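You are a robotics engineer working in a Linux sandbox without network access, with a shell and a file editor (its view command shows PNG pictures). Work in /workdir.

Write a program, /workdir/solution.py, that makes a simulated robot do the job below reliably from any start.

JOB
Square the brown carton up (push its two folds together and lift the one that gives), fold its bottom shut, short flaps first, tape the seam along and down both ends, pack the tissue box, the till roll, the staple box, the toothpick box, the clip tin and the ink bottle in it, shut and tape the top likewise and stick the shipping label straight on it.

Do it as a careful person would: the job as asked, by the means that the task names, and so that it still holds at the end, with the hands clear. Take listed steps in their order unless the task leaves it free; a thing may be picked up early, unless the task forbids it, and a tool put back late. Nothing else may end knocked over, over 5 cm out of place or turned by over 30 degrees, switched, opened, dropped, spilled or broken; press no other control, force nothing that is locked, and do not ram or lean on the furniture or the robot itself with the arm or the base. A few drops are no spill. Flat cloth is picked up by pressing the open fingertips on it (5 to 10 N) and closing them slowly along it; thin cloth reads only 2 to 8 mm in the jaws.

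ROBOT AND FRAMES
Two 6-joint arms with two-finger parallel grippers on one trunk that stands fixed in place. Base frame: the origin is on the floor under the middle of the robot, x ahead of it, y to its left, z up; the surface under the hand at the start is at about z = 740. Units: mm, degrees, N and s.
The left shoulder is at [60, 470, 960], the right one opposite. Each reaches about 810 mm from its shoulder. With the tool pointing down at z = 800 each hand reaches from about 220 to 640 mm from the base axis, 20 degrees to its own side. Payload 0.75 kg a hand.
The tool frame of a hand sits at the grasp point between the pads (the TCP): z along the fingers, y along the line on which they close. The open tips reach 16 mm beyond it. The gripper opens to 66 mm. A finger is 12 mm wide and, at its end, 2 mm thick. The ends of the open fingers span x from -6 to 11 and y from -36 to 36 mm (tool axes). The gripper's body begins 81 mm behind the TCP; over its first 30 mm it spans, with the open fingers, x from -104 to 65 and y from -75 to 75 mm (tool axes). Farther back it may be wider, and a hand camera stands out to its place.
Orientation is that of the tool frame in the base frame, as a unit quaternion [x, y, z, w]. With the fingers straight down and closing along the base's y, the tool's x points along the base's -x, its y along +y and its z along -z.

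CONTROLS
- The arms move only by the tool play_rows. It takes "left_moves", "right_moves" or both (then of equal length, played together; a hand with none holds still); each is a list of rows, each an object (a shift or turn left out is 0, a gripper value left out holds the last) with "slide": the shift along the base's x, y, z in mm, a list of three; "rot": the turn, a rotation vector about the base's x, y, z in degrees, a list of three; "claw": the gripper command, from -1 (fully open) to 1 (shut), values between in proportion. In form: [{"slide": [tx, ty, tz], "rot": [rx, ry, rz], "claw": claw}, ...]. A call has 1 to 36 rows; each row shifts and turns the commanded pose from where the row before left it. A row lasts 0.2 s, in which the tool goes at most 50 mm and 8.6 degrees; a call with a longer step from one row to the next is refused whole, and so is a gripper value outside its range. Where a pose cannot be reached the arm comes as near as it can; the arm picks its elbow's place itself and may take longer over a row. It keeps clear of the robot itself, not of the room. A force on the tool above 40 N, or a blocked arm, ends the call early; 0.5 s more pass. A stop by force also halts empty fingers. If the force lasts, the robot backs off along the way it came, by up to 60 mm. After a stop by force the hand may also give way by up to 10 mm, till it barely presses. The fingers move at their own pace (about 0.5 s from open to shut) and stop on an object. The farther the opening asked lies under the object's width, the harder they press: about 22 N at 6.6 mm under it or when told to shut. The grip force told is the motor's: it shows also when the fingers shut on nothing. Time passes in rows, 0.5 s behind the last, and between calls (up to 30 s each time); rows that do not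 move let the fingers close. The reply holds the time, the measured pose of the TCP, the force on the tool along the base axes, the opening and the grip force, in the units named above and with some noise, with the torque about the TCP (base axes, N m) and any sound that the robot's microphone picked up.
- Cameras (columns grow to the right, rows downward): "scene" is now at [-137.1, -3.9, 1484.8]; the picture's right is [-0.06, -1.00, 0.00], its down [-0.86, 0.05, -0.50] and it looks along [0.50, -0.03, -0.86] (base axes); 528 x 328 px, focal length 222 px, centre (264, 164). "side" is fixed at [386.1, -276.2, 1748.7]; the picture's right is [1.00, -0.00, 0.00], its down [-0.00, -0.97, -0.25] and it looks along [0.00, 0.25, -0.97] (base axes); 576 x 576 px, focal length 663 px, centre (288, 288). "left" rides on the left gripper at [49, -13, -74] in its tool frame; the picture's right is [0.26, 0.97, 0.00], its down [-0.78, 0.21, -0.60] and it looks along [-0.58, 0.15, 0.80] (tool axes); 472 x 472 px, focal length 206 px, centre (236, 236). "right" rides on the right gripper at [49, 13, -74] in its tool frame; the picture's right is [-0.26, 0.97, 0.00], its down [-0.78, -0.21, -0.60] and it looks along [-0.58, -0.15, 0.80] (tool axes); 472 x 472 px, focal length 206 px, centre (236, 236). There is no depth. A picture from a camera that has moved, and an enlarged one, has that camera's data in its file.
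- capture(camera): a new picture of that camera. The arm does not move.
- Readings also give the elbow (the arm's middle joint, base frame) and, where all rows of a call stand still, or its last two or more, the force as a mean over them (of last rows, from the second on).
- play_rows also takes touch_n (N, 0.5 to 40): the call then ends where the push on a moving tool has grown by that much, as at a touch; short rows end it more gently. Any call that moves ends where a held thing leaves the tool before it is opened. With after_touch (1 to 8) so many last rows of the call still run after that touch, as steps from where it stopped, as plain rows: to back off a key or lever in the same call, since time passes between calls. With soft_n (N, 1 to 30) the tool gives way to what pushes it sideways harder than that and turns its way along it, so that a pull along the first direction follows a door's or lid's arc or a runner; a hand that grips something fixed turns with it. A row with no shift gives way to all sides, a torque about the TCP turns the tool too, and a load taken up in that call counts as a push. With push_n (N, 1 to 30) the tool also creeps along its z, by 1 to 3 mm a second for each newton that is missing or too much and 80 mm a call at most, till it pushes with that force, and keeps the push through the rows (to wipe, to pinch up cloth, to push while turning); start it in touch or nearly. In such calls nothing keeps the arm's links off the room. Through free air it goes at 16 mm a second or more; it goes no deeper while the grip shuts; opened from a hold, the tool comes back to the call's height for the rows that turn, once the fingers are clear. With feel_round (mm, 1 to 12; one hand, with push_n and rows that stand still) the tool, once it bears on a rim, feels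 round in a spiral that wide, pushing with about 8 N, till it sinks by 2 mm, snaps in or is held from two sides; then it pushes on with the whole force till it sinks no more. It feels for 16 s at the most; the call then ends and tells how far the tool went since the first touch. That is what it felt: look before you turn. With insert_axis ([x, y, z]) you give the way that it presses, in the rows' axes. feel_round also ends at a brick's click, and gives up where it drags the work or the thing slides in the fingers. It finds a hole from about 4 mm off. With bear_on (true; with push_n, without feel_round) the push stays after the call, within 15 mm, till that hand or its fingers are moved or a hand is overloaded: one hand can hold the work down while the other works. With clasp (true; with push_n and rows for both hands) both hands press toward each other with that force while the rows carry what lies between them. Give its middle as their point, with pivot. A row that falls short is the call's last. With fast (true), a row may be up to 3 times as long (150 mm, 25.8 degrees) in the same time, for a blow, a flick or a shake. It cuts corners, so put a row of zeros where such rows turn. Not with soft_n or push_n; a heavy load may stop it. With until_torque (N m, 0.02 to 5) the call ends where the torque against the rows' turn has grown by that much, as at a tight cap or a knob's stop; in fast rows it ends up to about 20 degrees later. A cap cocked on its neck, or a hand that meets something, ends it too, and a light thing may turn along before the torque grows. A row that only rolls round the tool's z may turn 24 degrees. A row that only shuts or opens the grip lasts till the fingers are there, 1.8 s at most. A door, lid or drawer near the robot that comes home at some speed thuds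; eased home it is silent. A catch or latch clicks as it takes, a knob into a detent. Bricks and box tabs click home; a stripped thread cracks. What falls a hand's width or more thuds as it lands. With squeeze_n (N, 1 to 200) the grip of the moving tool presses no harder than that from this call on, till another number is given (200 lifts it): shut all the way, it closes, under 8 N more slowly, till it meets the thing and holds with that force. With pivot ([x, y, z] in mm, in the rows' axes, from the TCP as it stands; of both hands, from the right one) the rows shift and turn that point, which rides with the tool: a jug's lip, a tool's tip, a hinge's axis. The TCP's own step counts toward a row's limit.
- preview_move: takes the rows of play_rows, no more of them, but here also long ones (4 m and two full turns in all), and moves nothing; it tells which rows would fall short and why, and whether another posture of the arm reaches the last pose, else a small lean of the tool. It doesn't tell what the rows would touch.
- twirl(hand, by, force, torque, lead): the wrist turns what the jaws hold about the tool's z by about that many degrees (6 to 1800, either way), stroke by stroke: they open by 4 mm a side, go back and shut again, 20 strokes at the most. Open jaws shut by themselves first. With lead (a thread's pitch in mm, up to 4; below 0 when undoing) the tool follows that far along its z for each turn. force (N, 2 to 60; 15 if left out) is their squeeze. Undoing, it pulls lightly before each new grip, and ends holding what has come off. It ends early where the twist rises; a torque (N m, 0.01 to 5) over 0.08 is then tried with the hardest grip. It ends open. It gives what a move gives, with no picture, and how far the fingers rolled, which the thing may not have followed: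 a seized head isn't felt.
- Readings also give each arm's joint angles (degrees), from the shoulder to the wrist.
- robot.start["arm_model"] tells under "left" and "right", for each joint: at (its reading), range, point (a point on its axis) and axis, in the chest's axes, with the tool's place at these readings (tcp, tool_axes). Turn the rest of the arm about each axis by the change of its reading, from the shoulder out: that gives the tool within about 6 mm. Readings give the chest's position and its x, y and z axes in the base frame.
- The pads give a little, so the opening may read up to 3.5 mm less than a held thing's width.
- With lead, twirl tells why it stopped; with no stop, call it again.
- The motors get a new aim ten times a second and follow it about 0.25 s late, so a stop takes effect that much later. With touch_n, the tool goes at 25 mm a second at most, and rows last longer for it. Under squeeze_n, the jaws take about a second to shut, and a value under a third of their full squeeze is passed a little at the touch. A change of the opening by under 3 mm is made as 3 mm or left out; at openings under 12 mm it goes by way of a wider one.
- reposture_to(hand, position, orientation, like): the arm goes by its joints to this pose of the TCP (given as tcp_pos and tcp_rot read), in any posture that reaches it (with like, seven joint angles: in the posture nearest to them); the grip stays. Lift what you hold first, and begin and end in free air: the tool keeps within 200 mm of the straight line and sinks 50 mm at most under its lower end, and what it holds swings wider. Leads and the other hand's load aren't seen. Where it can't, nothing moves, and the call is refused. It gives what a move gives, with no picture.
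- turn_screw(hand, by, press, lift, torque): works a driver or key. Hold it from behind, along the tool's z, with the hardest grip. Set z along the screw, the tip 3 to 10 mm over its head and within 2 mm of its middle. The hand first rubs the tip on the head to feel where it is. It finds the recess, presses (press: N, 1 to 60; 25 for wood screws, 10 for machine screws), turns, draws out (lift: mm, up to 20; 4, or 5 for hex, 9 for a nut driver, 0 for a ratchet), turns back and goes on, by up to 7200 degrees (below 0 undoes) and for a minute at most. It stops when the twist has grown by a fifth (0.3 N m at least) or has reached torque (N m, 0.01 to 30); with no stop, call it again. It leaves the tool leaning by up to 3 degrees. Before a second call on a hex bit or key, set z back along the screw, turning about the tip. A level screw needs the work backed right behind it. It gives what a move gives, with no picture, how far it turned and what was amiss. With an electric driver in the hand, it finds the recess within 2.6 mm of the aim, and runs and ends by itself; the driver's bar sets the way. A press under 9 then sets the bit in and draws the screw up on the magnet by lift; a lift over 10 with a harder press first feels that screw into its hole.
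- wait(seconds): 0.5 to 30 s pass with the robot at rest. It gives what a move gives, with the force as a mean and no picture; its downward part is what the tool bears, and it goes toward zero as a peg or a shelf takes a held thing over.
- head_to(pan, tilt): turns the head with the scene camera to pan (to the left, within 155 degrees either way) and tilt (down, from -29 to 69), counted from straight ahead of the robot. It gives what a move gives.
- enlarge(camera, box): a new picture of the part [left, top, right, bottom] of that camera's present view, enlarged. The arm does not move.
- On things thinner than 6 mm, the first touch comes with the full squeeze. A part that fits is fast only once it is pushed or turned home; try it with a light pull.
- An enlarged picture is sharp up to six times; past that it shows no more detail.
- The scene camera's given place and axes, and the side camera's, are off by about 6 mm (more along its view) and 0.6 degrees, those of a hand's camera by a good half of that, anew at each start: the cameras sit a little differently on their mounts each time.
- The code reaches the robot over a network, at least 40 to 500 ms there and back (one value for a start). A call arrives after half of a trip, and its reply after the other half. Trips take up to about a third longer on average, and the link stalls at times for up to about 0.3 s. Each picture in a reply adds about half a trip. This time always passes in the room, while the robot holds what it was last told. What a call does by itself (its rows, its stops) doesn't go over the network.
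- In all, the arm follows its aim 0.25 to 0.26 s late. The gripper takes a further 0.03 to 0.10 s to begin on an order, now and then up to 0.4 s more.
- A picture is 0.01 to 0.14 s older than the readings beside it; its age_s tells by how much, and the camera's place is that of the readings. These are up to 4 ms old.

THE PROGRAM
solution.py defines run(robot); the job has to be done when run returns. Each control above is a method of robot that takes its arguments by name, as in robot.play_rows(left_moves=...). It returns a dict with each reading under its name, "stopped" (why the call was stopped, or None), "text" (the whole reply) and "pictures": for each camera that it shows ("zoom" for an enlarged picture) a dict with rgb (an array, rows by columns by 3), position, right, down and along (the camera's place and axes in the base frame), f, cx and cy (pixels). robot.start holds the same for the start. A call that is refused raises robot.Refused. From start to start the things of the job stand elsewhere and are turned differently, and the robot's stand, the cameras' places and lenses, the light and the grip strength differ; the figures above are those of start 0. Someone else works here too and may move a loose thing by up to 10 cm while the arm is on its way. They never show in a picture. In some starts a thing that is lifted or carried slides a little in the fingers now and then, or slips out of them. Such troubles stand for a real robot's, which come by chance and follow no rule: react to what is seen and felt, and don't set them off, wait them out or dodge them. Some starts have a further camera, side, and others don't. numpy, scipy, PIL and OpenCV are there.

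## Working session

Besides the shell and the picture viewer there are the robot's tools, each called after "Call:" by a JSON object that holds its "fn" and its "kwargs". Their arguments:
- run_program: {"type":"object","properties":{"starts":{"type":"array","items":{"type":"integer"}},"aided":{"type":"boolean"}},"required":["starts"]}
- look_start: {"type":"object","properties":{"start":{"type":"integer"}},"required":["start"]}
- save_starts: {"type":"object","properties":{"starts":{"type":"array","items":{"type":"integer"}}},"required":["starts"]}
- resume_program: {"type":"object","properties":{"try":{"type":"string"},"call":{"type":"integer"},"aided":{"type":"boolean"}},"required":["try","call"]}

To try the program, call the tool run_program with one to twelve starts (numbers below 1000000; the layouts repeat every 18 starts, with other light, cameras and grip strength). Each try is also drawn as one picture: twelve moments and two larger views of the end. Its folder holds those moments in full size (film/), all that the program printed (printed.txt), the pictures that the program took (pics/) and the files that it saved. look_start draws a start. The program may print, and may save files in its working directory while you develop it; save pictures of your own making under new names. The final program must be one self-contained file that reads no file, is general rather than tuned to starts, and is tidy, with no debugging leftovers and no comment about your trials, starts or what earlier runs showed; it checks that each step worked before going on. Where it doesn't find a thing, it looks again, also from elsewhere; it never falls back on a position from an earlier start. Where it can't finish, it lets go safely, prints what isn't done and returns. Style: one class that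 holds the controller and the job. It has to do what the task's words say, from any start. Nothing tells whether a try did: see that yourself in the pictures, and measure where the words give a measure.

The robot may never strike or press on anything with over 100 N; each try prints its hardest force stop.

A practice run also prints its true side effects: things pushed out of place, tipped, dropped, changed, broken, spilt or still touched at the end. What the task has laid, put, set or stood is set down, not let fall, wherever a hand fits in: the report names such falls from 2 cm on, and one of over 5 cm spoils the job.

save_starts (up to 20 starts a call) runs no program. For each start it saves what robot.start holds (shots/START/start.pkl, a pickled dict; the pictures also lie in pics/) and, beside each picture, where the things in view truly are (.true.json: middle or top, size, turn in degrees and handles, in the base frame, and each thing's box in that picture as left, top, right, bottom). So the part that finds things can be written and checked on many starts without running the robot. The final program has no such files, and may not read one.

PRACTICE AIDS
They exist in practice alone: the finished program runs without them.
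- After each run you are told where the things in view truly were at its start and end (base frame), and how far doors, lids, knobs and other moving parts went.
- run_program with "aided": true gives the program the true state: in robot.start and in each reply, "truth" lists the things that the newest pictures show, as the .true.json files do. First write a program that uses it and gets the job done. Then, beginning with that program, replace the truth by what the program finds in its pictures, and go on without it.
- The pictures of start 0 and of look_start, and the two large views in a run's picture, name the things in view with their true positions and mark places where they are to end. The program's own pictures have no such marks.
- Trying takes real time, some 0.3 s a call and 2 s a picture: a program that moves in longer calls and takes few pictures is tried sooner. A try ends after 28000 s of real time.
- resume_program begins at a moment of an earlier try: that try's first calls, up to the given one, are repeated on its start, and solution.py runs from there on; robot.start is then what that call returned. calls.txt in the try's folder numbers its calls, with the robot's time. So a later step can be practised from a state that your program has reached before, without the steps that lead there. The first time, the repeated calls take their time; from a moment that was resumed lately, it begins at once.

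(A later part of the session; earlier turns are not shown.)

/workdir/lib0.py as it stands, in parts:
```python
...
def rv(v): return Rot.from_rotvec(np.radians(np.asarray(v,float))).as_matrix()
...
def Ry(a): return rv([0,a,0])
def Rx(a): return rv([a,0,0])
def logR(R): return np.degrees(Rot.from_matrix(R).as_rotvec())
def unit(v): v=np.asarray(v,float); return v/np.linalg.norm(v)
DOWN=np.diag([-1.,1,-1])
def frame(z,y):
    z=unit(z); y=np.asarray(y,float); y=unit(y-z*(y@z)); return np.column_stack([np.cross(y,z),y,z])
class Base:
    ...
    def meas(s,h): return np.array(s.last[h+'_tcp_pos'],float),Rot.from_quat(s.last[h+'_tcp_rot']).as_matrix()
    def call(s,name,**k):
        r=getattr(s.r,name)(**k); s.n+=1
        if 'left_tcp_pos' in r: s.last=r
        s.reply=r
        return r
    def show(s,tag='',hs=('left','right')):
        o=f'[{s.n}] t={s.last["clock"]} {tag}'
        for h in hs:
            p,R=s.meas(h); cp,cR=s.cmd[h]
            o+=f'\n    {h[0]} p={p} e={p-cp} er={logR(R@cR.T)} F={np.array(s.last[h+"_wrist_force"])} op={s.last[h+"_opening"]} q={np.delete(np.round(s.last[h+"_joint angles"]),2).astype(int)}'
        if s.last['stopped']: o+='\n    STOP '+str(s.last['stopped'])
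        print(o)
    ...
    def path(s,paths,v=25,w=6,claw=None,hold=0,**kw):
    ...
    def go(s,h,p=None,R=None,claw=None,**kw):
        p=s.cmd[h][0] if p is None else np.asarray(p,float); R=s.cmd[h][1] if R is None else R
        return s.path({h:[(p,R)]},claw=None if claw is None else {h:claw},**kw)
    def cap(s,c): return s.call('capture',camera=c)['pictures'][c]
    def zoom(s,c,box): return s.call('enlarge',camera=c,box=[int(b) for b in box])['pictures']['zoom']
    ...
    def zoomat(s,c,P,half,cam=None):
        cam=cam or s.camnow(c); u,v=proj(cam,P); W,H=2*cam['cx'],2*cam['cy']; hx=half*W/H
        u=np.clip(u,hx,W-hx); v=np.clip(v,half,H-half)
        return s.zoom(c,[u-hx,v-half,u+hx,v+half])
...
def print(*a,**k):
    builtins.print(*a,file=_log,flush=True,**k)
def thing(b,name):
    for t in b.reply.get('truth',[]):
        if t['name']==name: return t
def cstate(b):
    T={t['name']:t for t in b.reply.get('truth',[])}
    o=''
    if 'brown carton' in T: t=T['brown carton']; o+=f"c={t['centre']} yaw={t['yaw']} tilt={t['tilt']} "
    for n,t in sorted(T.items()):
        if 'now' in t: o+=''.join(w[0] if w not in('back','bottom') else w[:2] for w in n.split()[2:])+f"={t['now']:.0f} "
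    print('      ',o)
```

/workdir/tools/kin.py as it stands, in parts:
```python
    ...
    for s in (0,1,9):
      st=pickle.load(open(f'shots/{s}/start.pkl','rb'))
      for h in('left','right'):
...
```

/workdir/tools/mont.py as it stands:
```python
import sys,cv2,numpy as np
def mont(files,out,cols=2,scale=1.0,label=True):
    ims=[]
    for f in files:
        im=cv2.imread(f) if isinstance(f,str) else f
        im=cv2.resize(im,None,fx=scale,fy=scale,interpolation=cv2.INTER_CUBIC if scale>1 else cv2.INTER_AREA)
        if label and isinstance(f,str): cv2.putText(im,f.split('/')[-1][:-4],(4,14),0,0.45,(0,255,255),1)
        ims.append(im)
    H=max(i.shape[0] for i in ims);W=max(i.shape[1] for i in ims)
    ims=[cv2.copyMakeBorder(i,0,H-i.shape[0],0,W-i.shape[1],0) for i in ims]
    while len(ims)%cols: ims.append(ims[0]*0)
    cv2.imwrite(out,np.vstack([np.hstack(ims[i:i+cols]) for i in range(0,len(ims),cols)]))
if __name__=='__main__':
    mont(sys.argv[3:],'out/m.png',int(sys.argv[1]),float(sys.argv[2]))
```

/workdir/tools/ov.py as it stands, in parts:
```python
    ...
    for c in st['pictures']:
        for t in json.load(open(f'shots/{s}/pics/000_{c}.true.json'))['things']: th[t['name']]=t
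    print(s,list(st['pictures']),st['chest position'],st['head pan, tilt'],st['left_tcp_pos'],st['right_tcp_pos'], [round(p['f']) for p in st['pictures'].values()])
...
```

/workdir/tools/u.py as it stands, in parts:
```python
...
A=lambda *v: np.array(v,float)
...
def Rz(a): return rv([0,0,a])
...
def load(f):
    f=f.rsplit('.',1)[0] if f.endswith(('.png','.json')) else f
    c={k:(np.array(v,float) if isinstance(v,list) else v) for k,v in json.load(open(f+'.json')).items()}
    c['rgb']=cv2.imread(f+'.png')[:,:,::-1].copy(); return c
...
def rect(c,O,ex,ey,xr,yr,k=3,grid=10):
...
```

View /workdir/out/m.png

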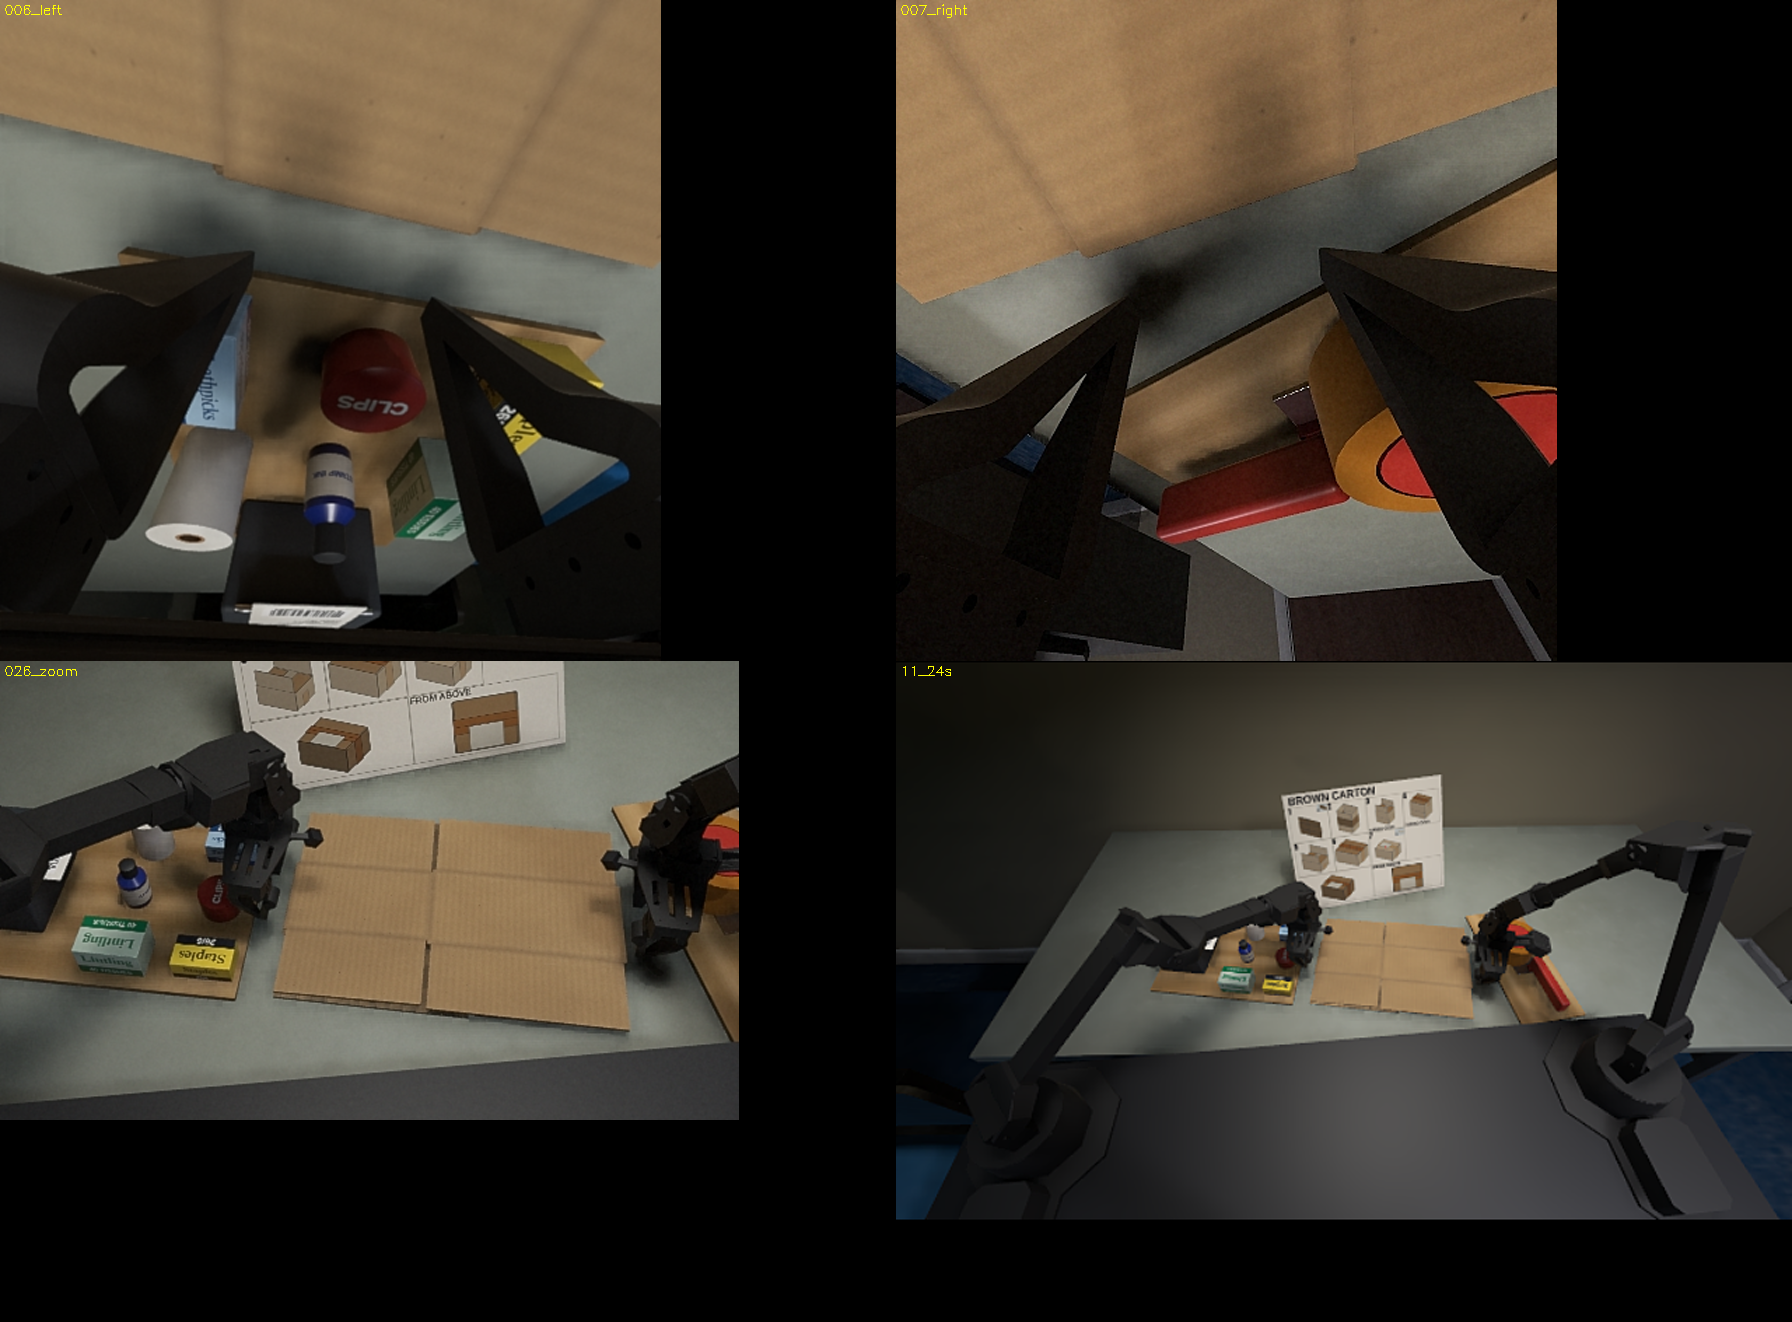

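```bash
cd /workdir; cat > tools/top.py <<'E'
import sys; sys.path.insert(0,'tools')
from u import *
from mont import mont
ims=[]
for s in range(18):
    st=pickle.load(open(f'shots/{s}/start.pkl','rb'))
    th={}
    for c in st['pictures']:
        for t in json.load(open(f'shots/{s}/pics/000_{c}.true.json'))['things']: th[t['name']]=t
    k=.42
    im=rect(st['pictures']['scene'],A(0,0,742),A(0,-1,0),A(1,0,0),(-520,680),(120,880),k,0)
    px=lambda p:(int((-p[1]+520)*k),int((880-p[0])*k))
    for y in (470,-470):
        for r in (600,750): cv2.circle(im,px((60,y)),int(r*k),(255,255,0),1)
    for x in (300,400,500,600): cv2.circle(im,px((x,0)),2,(0,0,255),-1)
    ci=th['brown carton inside']; C=Rz(ci['yaw']); O=A(*ci['top'])+C@A(0,45,0)
    cv2.polylines(im,[np.array([px(O+C@A(a,b,0)) for a,b in((-105,-130),(265,-130),(265,130),(-105,130))])],True,(0,255,0))
    cv2.putText(im,str(s),(5,20),0,.7,(0,255,255),2); ims.append(im)
    g=th.get('red tape gun',{}); l=th['shipping label']; ib=th['ink bottle']
    print(s,'carton',O[:2].round(),ci['yaw'],'gun',g.get('centre'),g.get('yaw'),g.get('handles'),'ink',ib['centre'][:2],'label',l['centre'][:2],l['yaw'])
mont(ims,'out/m.png',3)
E
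python3 tools/top.py
```

```text
0 carton [420. -77.] -102.0 gun None None None ink [451.0, 199.0] label [474.0, 312.0] -12.0
1 carton [485. -79.] -111.0 gun None None None ink [418.0, 180.0] label [533.0, 184.0] -88.0
2 carton [ 441. -155.] -102.0 gun None None None ink [405.0, 116.0] label [520.0, 118.0] -89.0
3 carton [462. -31.] -90.0 gun None None None ink [444.0, 223.0] label [559.0, 213.0] -95.0
4 carton [518. -66.] -78.0 gun None None None ink [474.0, 201.0] label [462.0, 315.0] 6.0
5 carton [ 490. -182.] -91.0 gun None None None ink [479.0, 121.0] label [365.0, 117.0] 92.0
6 carton [ 452. -121.] -82.0 gun None None None ink [430.0, 150.0] label [545.0, 155.0] -88.0
7 carton [ 503. -135.] -98.0 gun None None None ink [493.0, 166.0] label [536.0, 272.0] -22.0
8 carton [ 492. -126.] -94.0 gun None None None ink [495.0, 167.0] label [601.0, 123.0] -113.0
9 carton [449. -75.] -72.0 gun None None None ink [546.0, 234.0] label [432.0, 219.0] 98.0
10 carton [ 480. -128.] -101.0 gun None None None ink [463.0, 159.0] label [577.0, 173.0] -83.0
11 carton [ 516. -139.] -98.0 gun None None None ink [551.0, 169.0] label [444.0, 128.0] 111.0
12 carton [ 506. -128.] -83.0 gun None None None ink [427.0, 114.0] label [542.0, 127.0] -83.0
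13 carton [ 510. -205.] -99.0 gun None None None ink [593.0, 139.0] label [545.0, 35.0] 155.0
14 carton [451. -81.] -97.0 gun None None None ink [442.0, 218.0] label [539.0, 280.0] -57.0
15 carton [455. -93.] -97.0 gun None None None ink [442.0, 248.0] label [545.0, 197.0] -116.0
16 carton [ 538. -184.] -109.0 gun None None None ink [473.0, 186.0] label [443.0, 75.0] 165.0
17 carton [ 493. -114.] -88.0 gun None None None ink [427.0, 151.0] label [541.0, 156.0] -87.0
```

View /workdir/out/m.png

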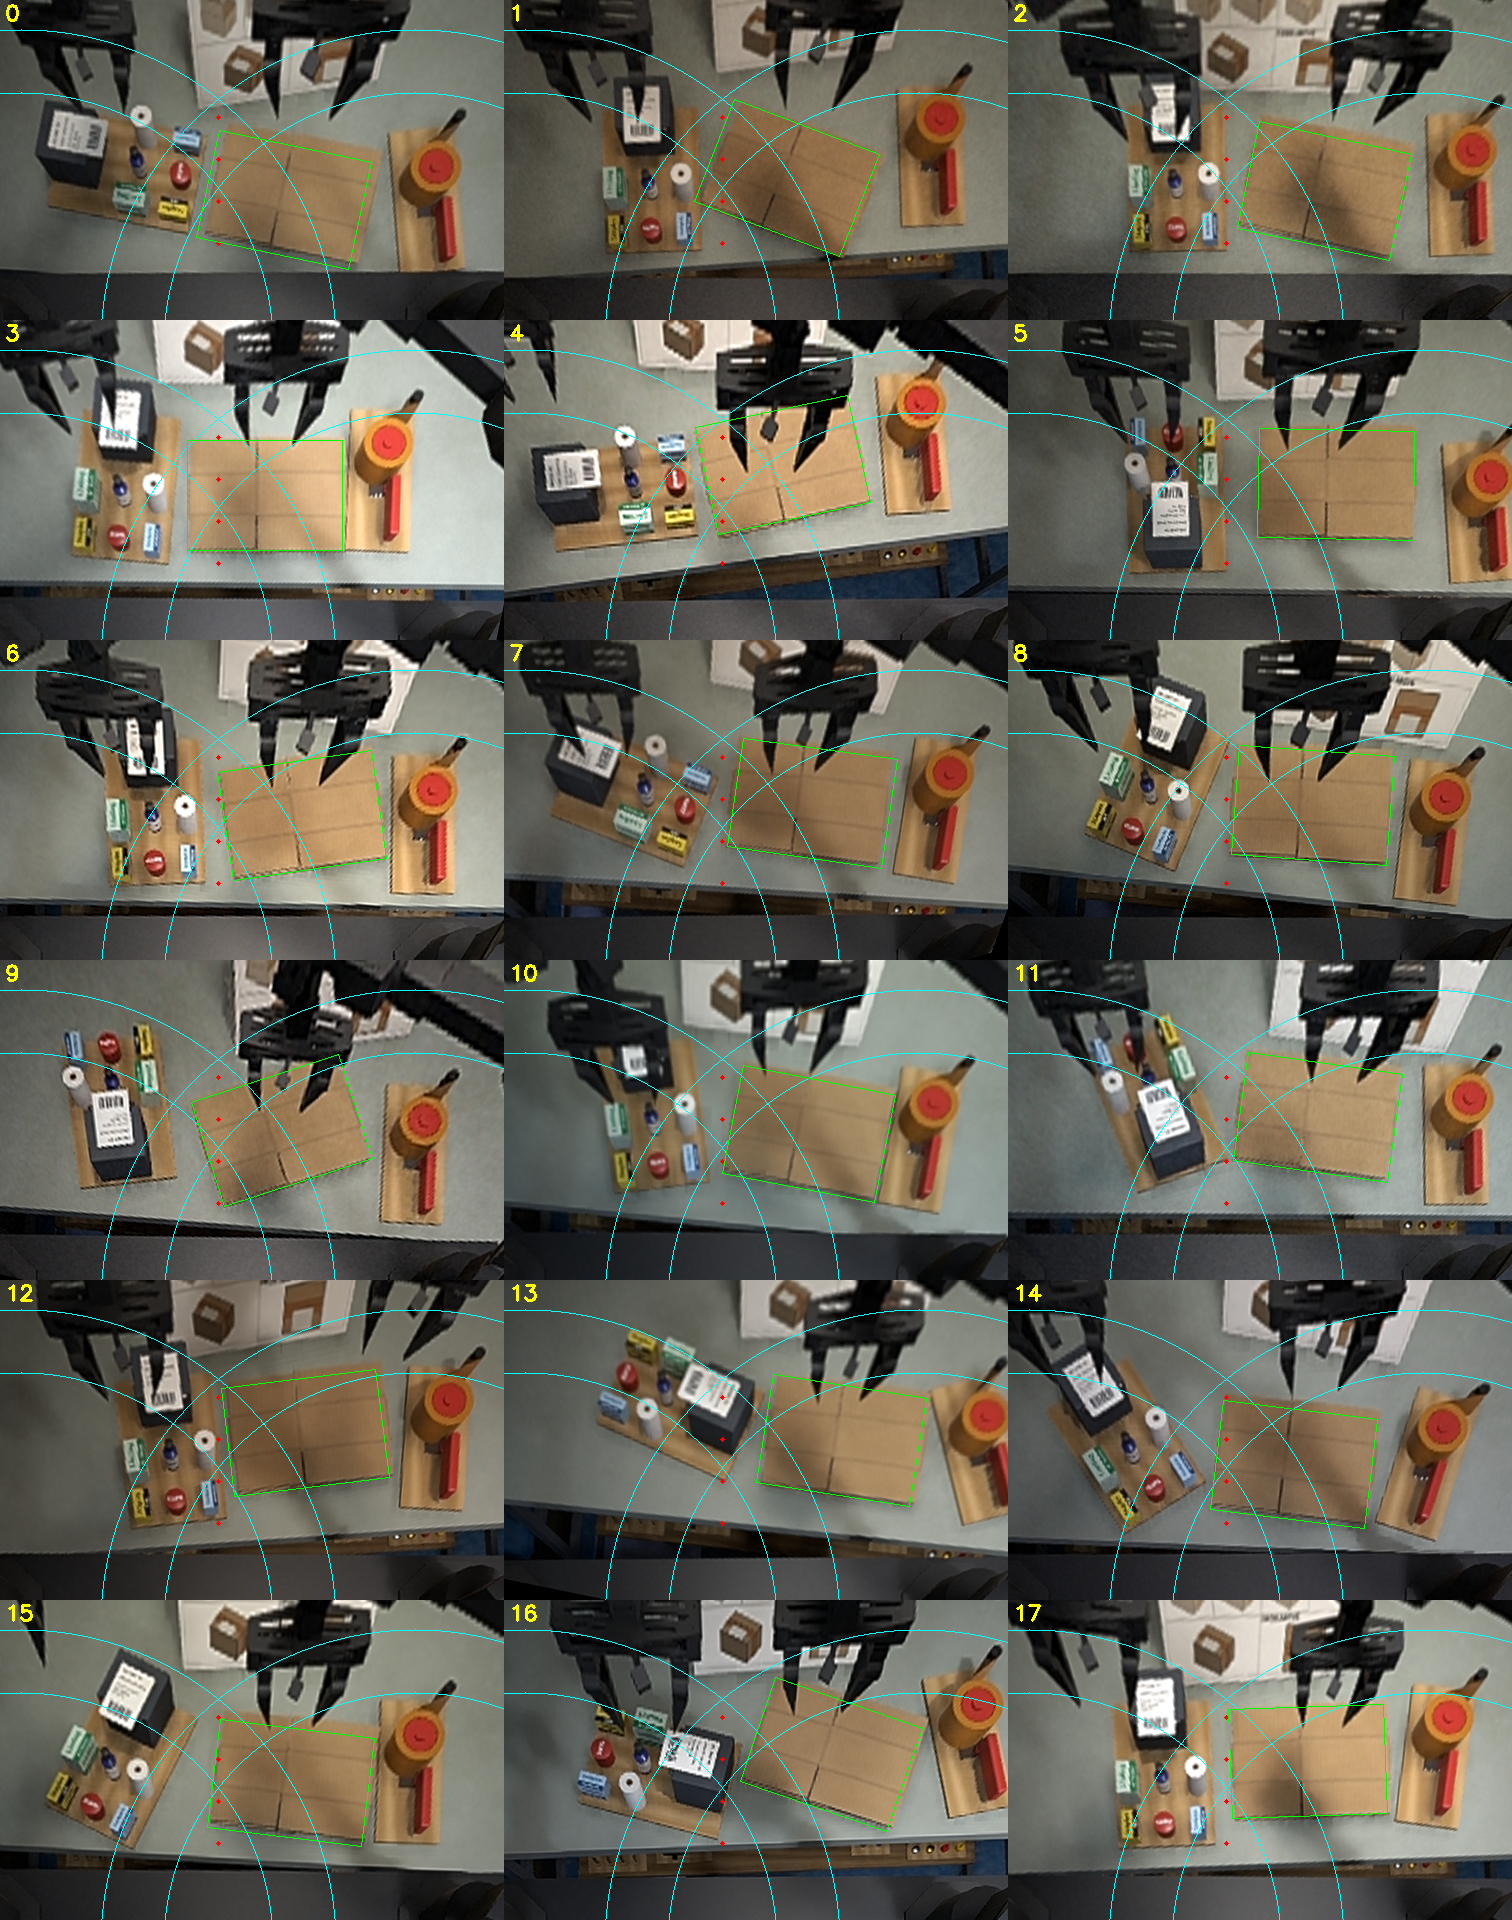

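```bash
cd /workdir; cat >> lib0.py <<'E'
def settle(b,tg,n=2,**kw):
    b.path({h:[t] for h,t in tg.items()},**kw)
    for i in range(n):
        b.path({h:[(b.cmd[h][0]+0.8*(t[0]-b.meas(h)[0]),b.cmd[h][1])] for h,t in tg.items()})
E
cat > e.py <<'E'
def run(robot):
    b=Base(robot); b.reply=robot.start
    t=thing(b,'brown carton'); O=A(*t['centre'][:2],740); C=Rz(t['yaw']); u,v=C[:,0],C[:,1]; Z=A(0,0,1)
    W=lambda a,c,z: O+C@A(a,c,z)
    RL=frame(-Z,-v); RR=frame(-Z,v)
    RL=frame(-Z,v); RR=frame(-Z,-v)
    b.call('head_to',pan=-5,tilt=50)
    b.path({'left':[(W(-120,0,200),RL)],'right':[(W(282,0,200),RR)]},v=40,w=8); b.show()
    b.cap('side')
    b.path({'left':[(W(-120,0,17),RL)],'right':[(W(282,0,11),RR)]}); b.show()
    b.path({'left':[(W(-108,0,15),RL)],'right':[(W(275,0,11),RR)]}); b.show(); cstate(b)
    b.go('right',W(264,0,11)); b.show(); cstate(b)
    for a in (5,10,15,20,30,40):
        r=np.radians(a); b.go('right',W(105+160*np.cos(r)-1,0,160*np.sin(r)+8)); b.show(f'a={a}'); cstate(b)
    b.cap('scene'); cstate(b); b.cap('right'); b.cap('left')
E
cat lib0.py e.py > solution.py
```

```text
(no output)
```

Call:
{"fn": "run_program", "kwargs": {"starts": [0], "aided": true}}

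```text
start 0: the program ran to its end; ended at 18 s after 15 calls; force stops 0; side effects: none; picture: runs/007_start0/film.png
truly, at the start (base frame, mm): brown carton middle [420.0, -77.0, 742.0], turned -102.0 degrees; tissue box middle [375.0, 215.0, 768.0], turned 78.0 degrees; brown carton inside top [376.0, -68.0, 823.0], turned -102.0 degrees; till roll middle [528.0, 184.0, 776.0], turned -12.0 degrees; staple box middle [355.0, 120.0, 761.0], turned 78.0 degrees; toothpick box middle [508.0, 88.0, 763.0], turned 78.0 degrees; clip tin middle [432.0, 104.0, 762.0], turned -12.0 degrees; ink bottle middle [451.0, 199.0, 779.0], turned -12.0 degrees; shipping label middle [474.0, 312.0, 823.0], turned -12.0 degrees; goods board middle [458.0, 233.0, 744.0], turned -12.0 degrees; label feeder middle [479.0, 337.0, 785.0], turned -12.0 degrees; brown carton left bottom flap middle [340.0, -34.0, 748.0], turned to 0.0 degrees (shut 90.0, open 0.0); brown carton front bottom flap middle [331.0, -58.0, 742.0], turned to 0.0 degrees (shut 90.0, open 0.0); brown carton back bottom flap middle [297.0, -214.0, 751.0], turned to 0.0 degrees (shut 90.0, open 0.0); brown carton left wall middle [425.0, -52.0, 748.0], turned to 2.0 degrees (shut 90.0, open 0.0); brown carton back wall middle [386.0, -233.0, 751.0], turned to 178.0 degrees (shut 90.0, open 0.0)
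truly, at the end (base frame, mm): brown carton middle [420.0, -77.0, 742.0], turned -102.0 degrees; tissue box middle [375.0, 215.0, 768.0], turned 78.0 degrees; brown carton inside top [376.0, -68.0, 823.0], turned -102.0 degrees; till roll middle [528.0, 184.0, 776.0], turned -12.0 degrees; staple box middle [355.0, 120.0, 761.0], turned 78.0 degrees; toothpick box middle [508.0, 88.0, 763.0], turned 78.0 degrees; clip tin middle [432.0, 104.0, 762.0], turned -12.0 degrees; ink bottle middle [451.0, 199.0, 779.0], turned -12.0 degrees; shipping label middle [474.0, 312.0, 823.0], turned -12.0 degrees; brown carton left wall middle [425.0, -52.0, 748.0], turned to 2.0 degrees (shut 90.0, open 0.0); brown carton right wall middle [381.0, -258.0, 745.0], turned to 2.0 degrees (shut 90.0, open 0.0); brown carton back wall middle [386.0, -233.0, 751.0], turned to 178.0 degrees (shut 90.0, open 0.0); brown carton left bottom flap middle [340.0, -34.0, 748.0], turned to 0.0 degrees (shut 90.0, open 0.0); brown carton left top flap middle [511.0, -71.0, 748.0], turned to 0.0 degrees (shut 90.0, open 0.0); brown carton right bottom flap middle [296.0, -239.0, 745.0], turned to -0.0 degrees (shut 90.0, open 0.0); brown carton right top flap middle [467.0, -276.0, 745.0], turned to -0.0 degrees (shut 90.0, open 0.0)
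truly, parts that move: brown carton left bottom flap turns from 90 (shut) to 0 (open) degrees: 0 at the start, 0 to 0 on the way, 0 at the end; brown carton front bottom flap turns from 90 (shut) to 0 (open) degrees: 0 at the start, 0 to 0 on the way, 0 at the end; brown carton back bottom flap turns from 90 (shut) to 0 (open) degrees: 0 at the start, 0 to 0 on the way, 0 at the end; brown carton left wall turns from 90 (shut) to 0 (open) degrees: 2 at the start, 2 to 2 on the way, 2 at the end; brown carton back wall turns from 90 (shut) to 0 (open) degrees: 178 at the start, 178 to 178 on the way, 178 at the end; brown carton left top flap turns from 90 (shut) to 0 (open) degrees: 0 at the start, 0 to 0 on the way, 0 at the end; brown carton back top flap turns from 90 (shut) to 0 (open) degrees: 0 at the start, 0 to 0 on the way, 0 at the end; brown carton right wall turns from 90 (shut) to 0 (open) degrees: 2 at the start, 2 to 2 on the way, 2 at the end
```

```bash
cd /workdir; R=runs/007_start0; cut -c1-100 $R/log.txt | head -24; python3 tools/mont.py 3 1 $(ls $R/pics/*.png | tail -3)
```

```text
[2] t=4.7 
    l p=[445.3  47.  935.6] e=[ 0.4  6.6 -4.4] er=[0.6 2.3 1.9] F=[-6.1  6.6 -0.6] op=65.9 q=[ 47  6
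    r p=[ 360.3 -353.6  946.7] e=[-1.1 -0.8  6.7] er=[ 0.8  1.2 -0.3] F=[0.7 1.6 3.3] op=65.9 q=[ 20
[4] t=7.7 
    l p=[443.1  47.6 759.1] e=[-1.8  7.2  2.1] er=[-0.2  1.6  1.8] F=[ 1.3 -1.9  2.5] op=65.9 q=[ 47
    r p=[ 360.4 -353.7  759.2] e=[-1.  -0.9  8.2] er=[ 1.   1.1 -0.3] F=[1.3 0.8 2.4] op=65.9 q=[ 20
[5] t=8.7 
    l p=[445.8  45.2 758.8] e=[ 3.3 16.6  3.8] er=[0.5 2.1 2.3] F=[-12.6  17.2  10.1] op=64.6 q=[ 47
    r p=[ 359.1 -352.7  757.3] e=[-3.7 -6.7  6.3] er=[ 0.9  1.5 -0.5] F=[-5.1 -5.4  3.1] op=65.9 q=[
       c=[420.0, -77.0, 742.0] yaw=-102.0 tilt=0 babof=0 baw=178 lbof=0 ltf=0 lw=2 
[6] t=9.7 
    l p=[446.   44.9 758.7] e=[ 3.5 16.3  3.7] er=[0.5 2.1 2.3] F=[-11.5  15.6  10. ] op=65.0 q=[ 47
    r p=[ 360.5 -349.4  757.5] e=[ -4.6 -14.2   6.5] er=[ 0.5  2.  -1.8] F=[ -6.8 -10.    9.7] op=65
       c=[420.0, -77.0, 742.0] yaw=-102.0 tilt=0 babof=0 baw=178 lbof=0 ltf=0 lw=2 
[7] t=10.7 a=5
    l p=[446.   44.9 758.7] e=[ 3.5 16.3  3.7] er=[0.5 2.1 2.3] F=[-12.5  15.9  10.3] op=64.6 q=[ 47
    r p=[ 356.7 -339.9  761. ] e=[-8.5 -5.3 -0.9] er=[ 0.3  2.5 -0.3] F=[-0.1 -0.5 -5.4] op=65.9 q=[
       c=[420.0, -77.0, 742.0] yaw=-102.0 tilt=0 babof=0 baw=178 lbof=0 ltf=0 lw=2 
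[8] t=11.7 a=10
    l p=[446.   44.9 758.7] e=[ 3.5 16.3  3.7] er=[0.5 2.1 2.3] F=[-11.8  16.3   9.6] op=64.6 q=[ 47
    r p=[ 357.9 -337.7  774.4] e=[-7.7 -4.8 -1.4] er=[ 0.4  2.6 -0.2] F=[ 0.1 -0.8 -4.9] op=65.9 q=[
       c=[420.0, -77.0, 742.0] yaw=-102.0 tilt=0 babof=0 baw=178 lbof=0 ltf=0 lw=2 
[9] t=12.7 a=15
    l p=[446.   44.9 758.7] e=[ 3.5 16.3  3.7] er=[0.5 2.1 2.3] F=[-11.6  15.8   9.2] op=64.6 q=[ 47
```

View /workdir/out/m.png

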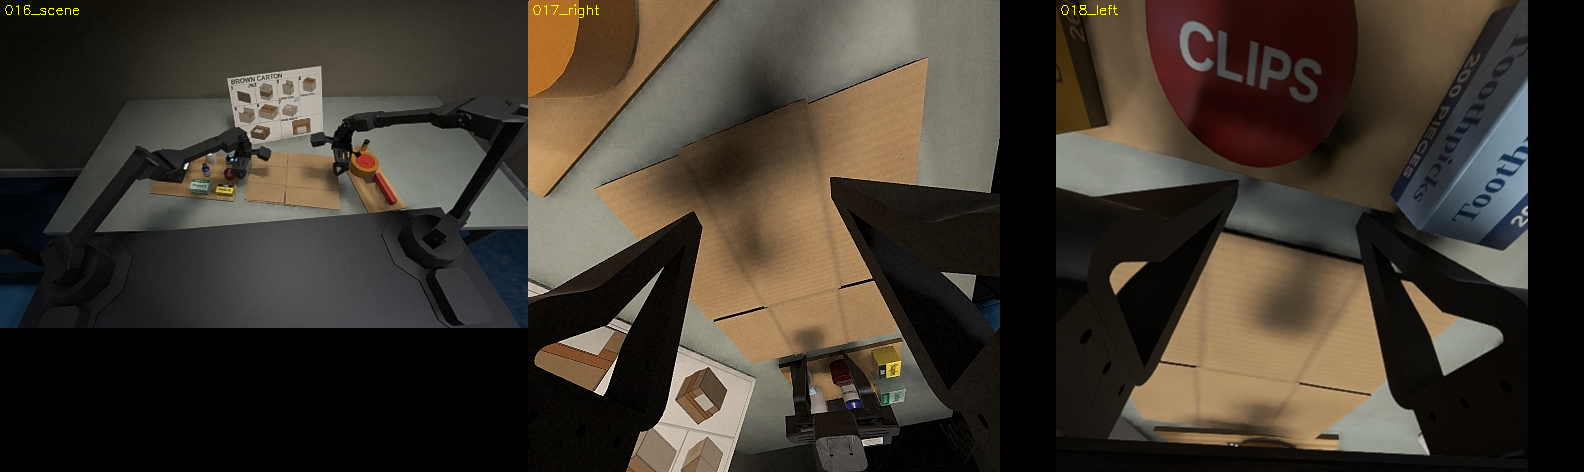

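```bash
cd /workdir; cat > kin.py <<'E'
UP=math.hypot(60,300); UPA=math.degrees(math.atan2(60,300)); FORE=300.; HAND=199.7
QLIM=np.array([[-175,175],[-104,70],[2,178],[-175,175],[-105,126],[-175,175]],float)
def sgn(h): return 1 if h=='right' else -1
def shoulder(h): return A(60,-470*sgn(h),960)
def fk(h,q,full=False):
    g=sgn(h); R1=Rz(g*q[0]); e=shoulder(h)+R1@Ry(q[1])@A(60,0,300)
    R3=R1@Ry(q[1]+q[2]-90); w=e+R3@A(FORE,0,0)
    R=R3@Rx(g*q[3])@Ry(q[4])@Rx(g*q[5])@Ry(90)
    p=w+R[:,2]*HAND
    return (p,R,e,w) if full else (p,R)
def ik(h,p,R,flip=False):
    g=sgn(h); d=np.asarray(p,float)-R[:,2]*HAND-shoulder(h); r=math.hypot(d[0],d[1]); L=math.hypot(r,d[2])
    if L>UP+FORE-1e-6 or L<10: return None
    az=math.degrees(math.atan2(d[1],d[0]))
    a=math.degrees(math.acos((UP*UP+L*L-FORE*FORE)/(2*UP*L))); bend=180-math.degrees(math.acos((UP*UP+FORE*FORE-L*L)/(2*UP*FORE)))
    q1=math.degrees(math.atan2(r,d[2]))-a-UPA; q2=bend+UPA
    M=(Rz(az)@Ry(q1+q2-90)).T@R@Ry(-90)
    b=math.degrees(math.acos(np.clip(M[0,0],-1,1))); a4=math.degrees(math.atan2(M[1,0],-M[2,0])); a6=math.degrees(math.atan2(M[0,1],M[0,2]))
    if flip: b=-b; a4=(a4+360)%360-180; a6=(a6+360)%360-180
    return A(g*az,q1,q2,g*a4,b,g*a6)
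E
python3 - <<'E'
exec(open('lib0.py').read().split('import builtins')[0]); exec(open('kin.py').read())
import pickle
for s in (0,9):
  st=pickle.load(open(f'shots/{s}/start.pkl','rb'))
  for h in ('left','right'):
    q=np.delete(st['arm_model'][h]['at'],2); p,R=fk(h,q); Rm=Rot.from_quat(st[h+'_tcp_rot']).as_matrix()
    print(p-st[h+'_tcp_pos'],logR(R@Rm.T),ik(h,p,R)-q)
print(ik('right',A(498.7,-520.2,806.1),Rz(50)@Ry(-20)@DOWN),'[-15  28 105  28  43 -86]')
print(ik('left',A(446.1,49,782),rv([1.3,-.3,.1])@frame([0,0,-1],-Rz(-102)[:,1])),'[ 48  58  48  -1  74 126]')
E
```

```text
[ 0.2 -0.2 -0. ] [ 0. -0. -0.] [ 0. -0.  0. -0. -0.  0.]
[0.2 0.4 0. ] [-0.   0.   0.1] [ 0.  0. -0.  0.  0. -0.]
[0.2 0.3 0. ] [ 0.   0.1 -0. ] [-0. -0. -0. -0.  0. -0.]
[ 0.2  0.3 -0.3] [-0.  0. -0.] [ 0.  0. -0.  0.  0.  0.]
[-14.6  27.1 106.3  28.   41.2 -84.9] [-15  28 105  28  43 -86]
[ 47.9  58.1  48.5  -1.1  74.1 126.3] [ 48  58  48  -1  74 126]
```

```bash
cd /workdir
cat > e.py <<'E'
def lookat(h,C,P,ydir):
    g=sgn(h)
    al=unit([-.58,-.15*g,.8]); rt=unit([-.26*g,.97,0])
    R=frame(A(*P)-A(*C),ydir)@frame(al,rt).T
    return A(*C)-R@A(49,13*g,-74),R
def run(robot):
    b=Base(robot); b.reply=robot.start
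    rng=np.random.default_rng(1); data=[]
    t=thing(b,'brown carton inside'); C=Rz(t['yaw']); O=A(*t['top'][:2],740)+C@A(0,45,0)
    print(O,t['yaw'])
    M=O+C@A(80,0,0)
    b.path({'left':[(A(320,450,1050),DOWN)],'right':[(A(330,-450,1050),DOWN)]},v=40)
    b.call('head_to',pan=-10,tilt=50); sc=b.cap('scene'); data.append(('scene',None,sc))
    data.append(('scene',None,b.zoomat('scene',M,45,sc)))
    for h in ('right','left'):
        g=sgn(h); n=0; qp=np.delete(b.last[h+'_joint angles'],2)
        while n<16:
            Cam=M+A(rng.uniform(-200,30),-g*rng.uniform(-50,300),rng.uniform(230,380))
            p,R=lookat(h,Cam,M,Rz(rng.uniform(-180,180))[:,0])
            R=R@Ry(-12); p=Cam-R@A(49,13*g,-74)
            q=ik(h,p,R)
            if q is None or (q<QLIM[:,0]+15).any() or (q>QLIM[:,1]-15).any() or q[4]<20 or abs(q[3])>80 or p[2]<900 or abs(q[5]-qp[5])>120: continue
            b.path({h:[fk(h,qp+(q-qp)*k/6) for k in range(1,7)]},v=45,w=8,hold=1); qp=q; n+=1
            b.show('',[h]); data.append((h,b.last[h+'_joint angles'],b.cap(h),b.meas(h),b.cmd[h],b.last[h+'_wrist_force'],b.last[h+'_ft_torque']))
        q=ik(h,A(330,-450*g,1050),DOWN); b.path({h:[fk(h,qp+(q-qp)*k/6) for k in range(1,7)]},v=45,w=8)
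    import pickle; pickle.dump((O,t['yaw'],data),open('cal.pkl','wb'))
E
cat lib0.py kin.py e.py > solution.py
```

```text
(no output)
```

Call:
{"fn": "run_program", "kwargs": {"starts": [0,3], "aided": true}}

```text
start 0: the program ran to its end; ended at 147 s after 70 calls; force stops 0; side effects: none; picture: runs/008_start0/film.png
truly, at the start (base frame, mm): brown carton middle [420.0, -77.0, 742.0], turned -102.0 degrees; tissue box middle [375.0, 215.0, 768.0], turned 78.0 degrees; brown carton inside top [376.0, -68.0, 823.0], turned -102.0 degrees; till roll middle [528.0, 184.0, 776.0], turned -12.0 degrees; staple box middle [355.0, 120.0, 761.0], turned 78.0 degrees; toothpick box middle [508.0, 88.0, 763.0], turned 78.0 degrees; clip tin middle [432.0, 104.0, 762.0], turned -12.0 degrees; ink bottle middle [451.0, 199.0, 779.0], turned -12.0 degrees; shipping label middle [474.0, 312.0, 823.0], turned -12.0 degrees; goods board middle [458.0, 233.0, 744.0], turned -12.0 degrees; label feeder middle [479.0, 337.0, 785.0], turned -12.0 degrees; brown carton left bottom flap middle [340.0, -34.0, 748.0], turned to 0.0 degrees (shut 90.0, open 0.0); brown carton front bottom flap middle [331.0, -58.0, 742.0], turned to 0.0 degrees (shut 90.0, open 0.0); brown carton back bottom flap middle [297.0, -214.0, 751.0], turned to 0.0 degrees (shut 90.0, open 0.0); brown carton left wall middle [425.0, -52.0, 748.0], turned to 2.0 degrees (shut 90.0, open 0.0); brown carton back wall middle [386.0, -233.0, 751.0], turned to 178.0 degrees (shut 90.0, open 0.0)
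truly, at the end (base frame, mm): brown carton middle [420.0, -77.0, 742.0], turned -102.0 degrees; tissue box middle [375.0, 215.0, 768.0], turned 78.0 degrees; brown carton inside top [376.0, -68.0, 823.0], turned -102.0 degrees; till roll middle [528.0, 184.0, 776.0], turned -12.0 degrees; staple box middle [355.0, 120.0, 761.0], turned 78.0 degrees; toothpick box middle [508.0, 88.0, 763.0], turned 78.0 degrees; clip tin middle [432.0, 104.0, 762.0], turned -12.0 degrees; ink bottle middle [451.0, 199.0, 779.0], turned -12.0 degrees; shipping label middle [474.0, 312.0, 823.0], turned -12.0 degrees; red tape gun middle [381.0, -464.0, 777.0], turned 5.0 degrees; tape gun board middle [383.0, -467.0, 744.0], turned -85.0 degrees; label feeder middle [479.0, 337.0, 785.0], turned -12.0 degrees; brown carton right wall middle [381.0, -258.0, 745.0], turned to 2.0 degrees (shut 90.0, open 0.0); brown carton right bottom flap middle [296.0, -239.0, 745.0], turned to -0.0 degrees (shut 90.0, open 0.0); brown carton back wall middle [386.0, -233.0, 751.0], turned to 178.0 degrees (shut 90.0, open 0.0); brown carton back bottom flap middle [297.0, -214.0, 751.0], turned to 0.0 degrees (shut 90.0, open 0.0)
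truly, parts that move: brown carton left bottom flap turns from 90 (shut) to 0 (open) degrees: 0 at the start, 0 to 0 on the way, 0 at the end; brown carton front bottom flap turns from 90 (shut) to 0 (open) degrees: 0 at the start, 0 to 0 on the way, 0 at the end; brown carton back bottom flap turns from 90 (shut) to 0 (open) degrees: 0 at the start, 0 to 0 on the way, 0 at the end; brown carton left wall turns from 90 (shut) to 0 (open) degrees: 2 at the start, 2 to 2 on the way, 2 at the end; brown carton back wall turns from 90 (shut) to 0 (open) degrees: 178 at the start, 178 to 178 on the way, 178 at the end; brown carton back top flap turns from 90 (shut) to 0 (open) degrees: 0 at the start, 0 to 0 on the way, 0 at the end; brown carton right bottom flap turns from 90 (shut) to 0 (open) degrees: -0 at the start, -0 to -0 on the way, -0 at the end; brown carton right wall turns from 90 (shut) to 0 (open) degrees: 2 at the start, 2 to 2 on the way, 2 at the end

start 3: the program ran to its end; ended at 160 s after 70 calls; force stops 0; side effects: none; picture: runs/008_start3/film.png
truly, at the start (base frame, mm): tissue box middle [451.0, 301.0, 768.0], turned -5.0 degrees; brown carton inside top [417.0, -31.0, 823.0], turned -90.0 degrees; till roll middle [438.0, 145.0, 776.0], turned -95.0 degrees; staple box middle [354.0, 308.0, 761.0], turned -5.0 degrees; toothpick box middle [341.0, 153.0, 763.0], turned -5.0 degrees; clip tin middle [348.0, 231.0, 762.0], turned -95.0 degrees; ink bottle middle [444.0, 223.0, 779.0], turned -95.0 degrees; shipping label middle [559.0, 213.0, 823.0], turned -95.0 degrees; brown carton left bottom flap middle [374.0, -6.0, 748.0], turned to 0.0 degrees (shut 90.0, open 0.0); brown carton front bottom flap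 middle [370.0, -31.0, 742.0], turned to 0.0 degrees (shut 90.0, open 0.0); brown carton back bottom flap middle [370.0, -191.0, 751.0], turned to 0.0 degrees (shut 90.0, open 0.0); brown carton left wall middle [462.0, -6.0, 748.0], turned to 2.0 degrees (shut 90.0, open 0.0); goods board middle [479.0, 220.0, 744.0], turned -95.0 degrees; brown carton back wall middle [462.0, -191.0, 751.0], turned to 178.0 degrees (shut 90.0, open 0.0); label feeder middle [585.0, 211.0, 785.0], turned -95.0 degrees; brown carton left top flap middle [549.0, -7.0, 748.0], turned to 0.0 degrees (shut 90.0, open 0.0)
truly, at the end (base frame, mm): brown carton middle [462.0, -32.0, 742.0], turned -90.0 degrees; tissue box middle [451.0, 301.0, 768.0], turned -5.0 degrees; brown carton inside top [417.0, -31.0, 823.0], turned -90.0 degrees; till roll middle [438.0, 145.0, 776.0], turned -95.0 degrees; staple box middle [354.0, 308.0, 761.0], turned -5.0 degrees; toothpick box middle [341.0, 153.0, 763.0], turned -5.0 degrees; clip tin middle [348.0, 231.0, 762.0], turned -95.0 degrees; ink bottle middle [444.0, 223.0, 779.0], turned -95.0 degrees; shipping label middle [559.0, 213.0, 823.0], turned -95.0 degrees; red tape gun middle [498.0, -374.0, 777.0], turned -2.0 degrees; tape gun board middle [500.0, -378.0, 744.0], turned -92.0 degrees; brown carton right bottom flap middle [374.0, -216.0, 745.0], turned to -0.0 degrees (shut 90.0, open 0.0); brown carton back bottom flap middle [370.0, -191.0, 751.0], turned to 0.0 degrees (shut 90.0, open 0.0); goods board middle [479.0, 220.0, 744.0], turned -95.0 degrees; brown carton back wall middle [462.0, -191.0, 751.0], turned to 178.0 degrees (shut 90.0, open 0.0); label feeder middle [585.0, 211.0, 785.0], turned -95.0 degrees
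truly, parts that move: brown carton left bottom flap turns from 90 (shut) to 0 (open) degrees: 0 at the start, 0 to 0 on the way, 0 at the end; brown carton front bottom flap turns from 90 (shut) to 0 (open) degrees: 0 at the start, 0 to 0 on the way, 0 at the end; brown carton back bottom flap turns from 90 (shut) to 0 (open) degrees: 0 at the start, 0 to 0 on the way, 0 at the end; brown carton left wall turns from 90 (shut) to 0 (open) degrees: 2 at the start, 2 to 2 on the way, 2 at the end; brown carton back wall turns from 90 (shut) to 0 (open) degrees: 178 at the start, 178 to 178 on the way, 178 at the end; brown carton left top flap turns from 90 (shut) to 0 (open) degrees: 0 at the start, 0 to 0 on the way, 0 at the end; brown carton right bottom flap turns from 90 (shut) to 0 (open) degrees: -0 at the start, -0 to -0 on the way, -0 at the end; brown carton back top flap turns from 90 (shut) to 0 (open) degrees: 0 at the start, 0 to 0 on the way, 0 at the end
```

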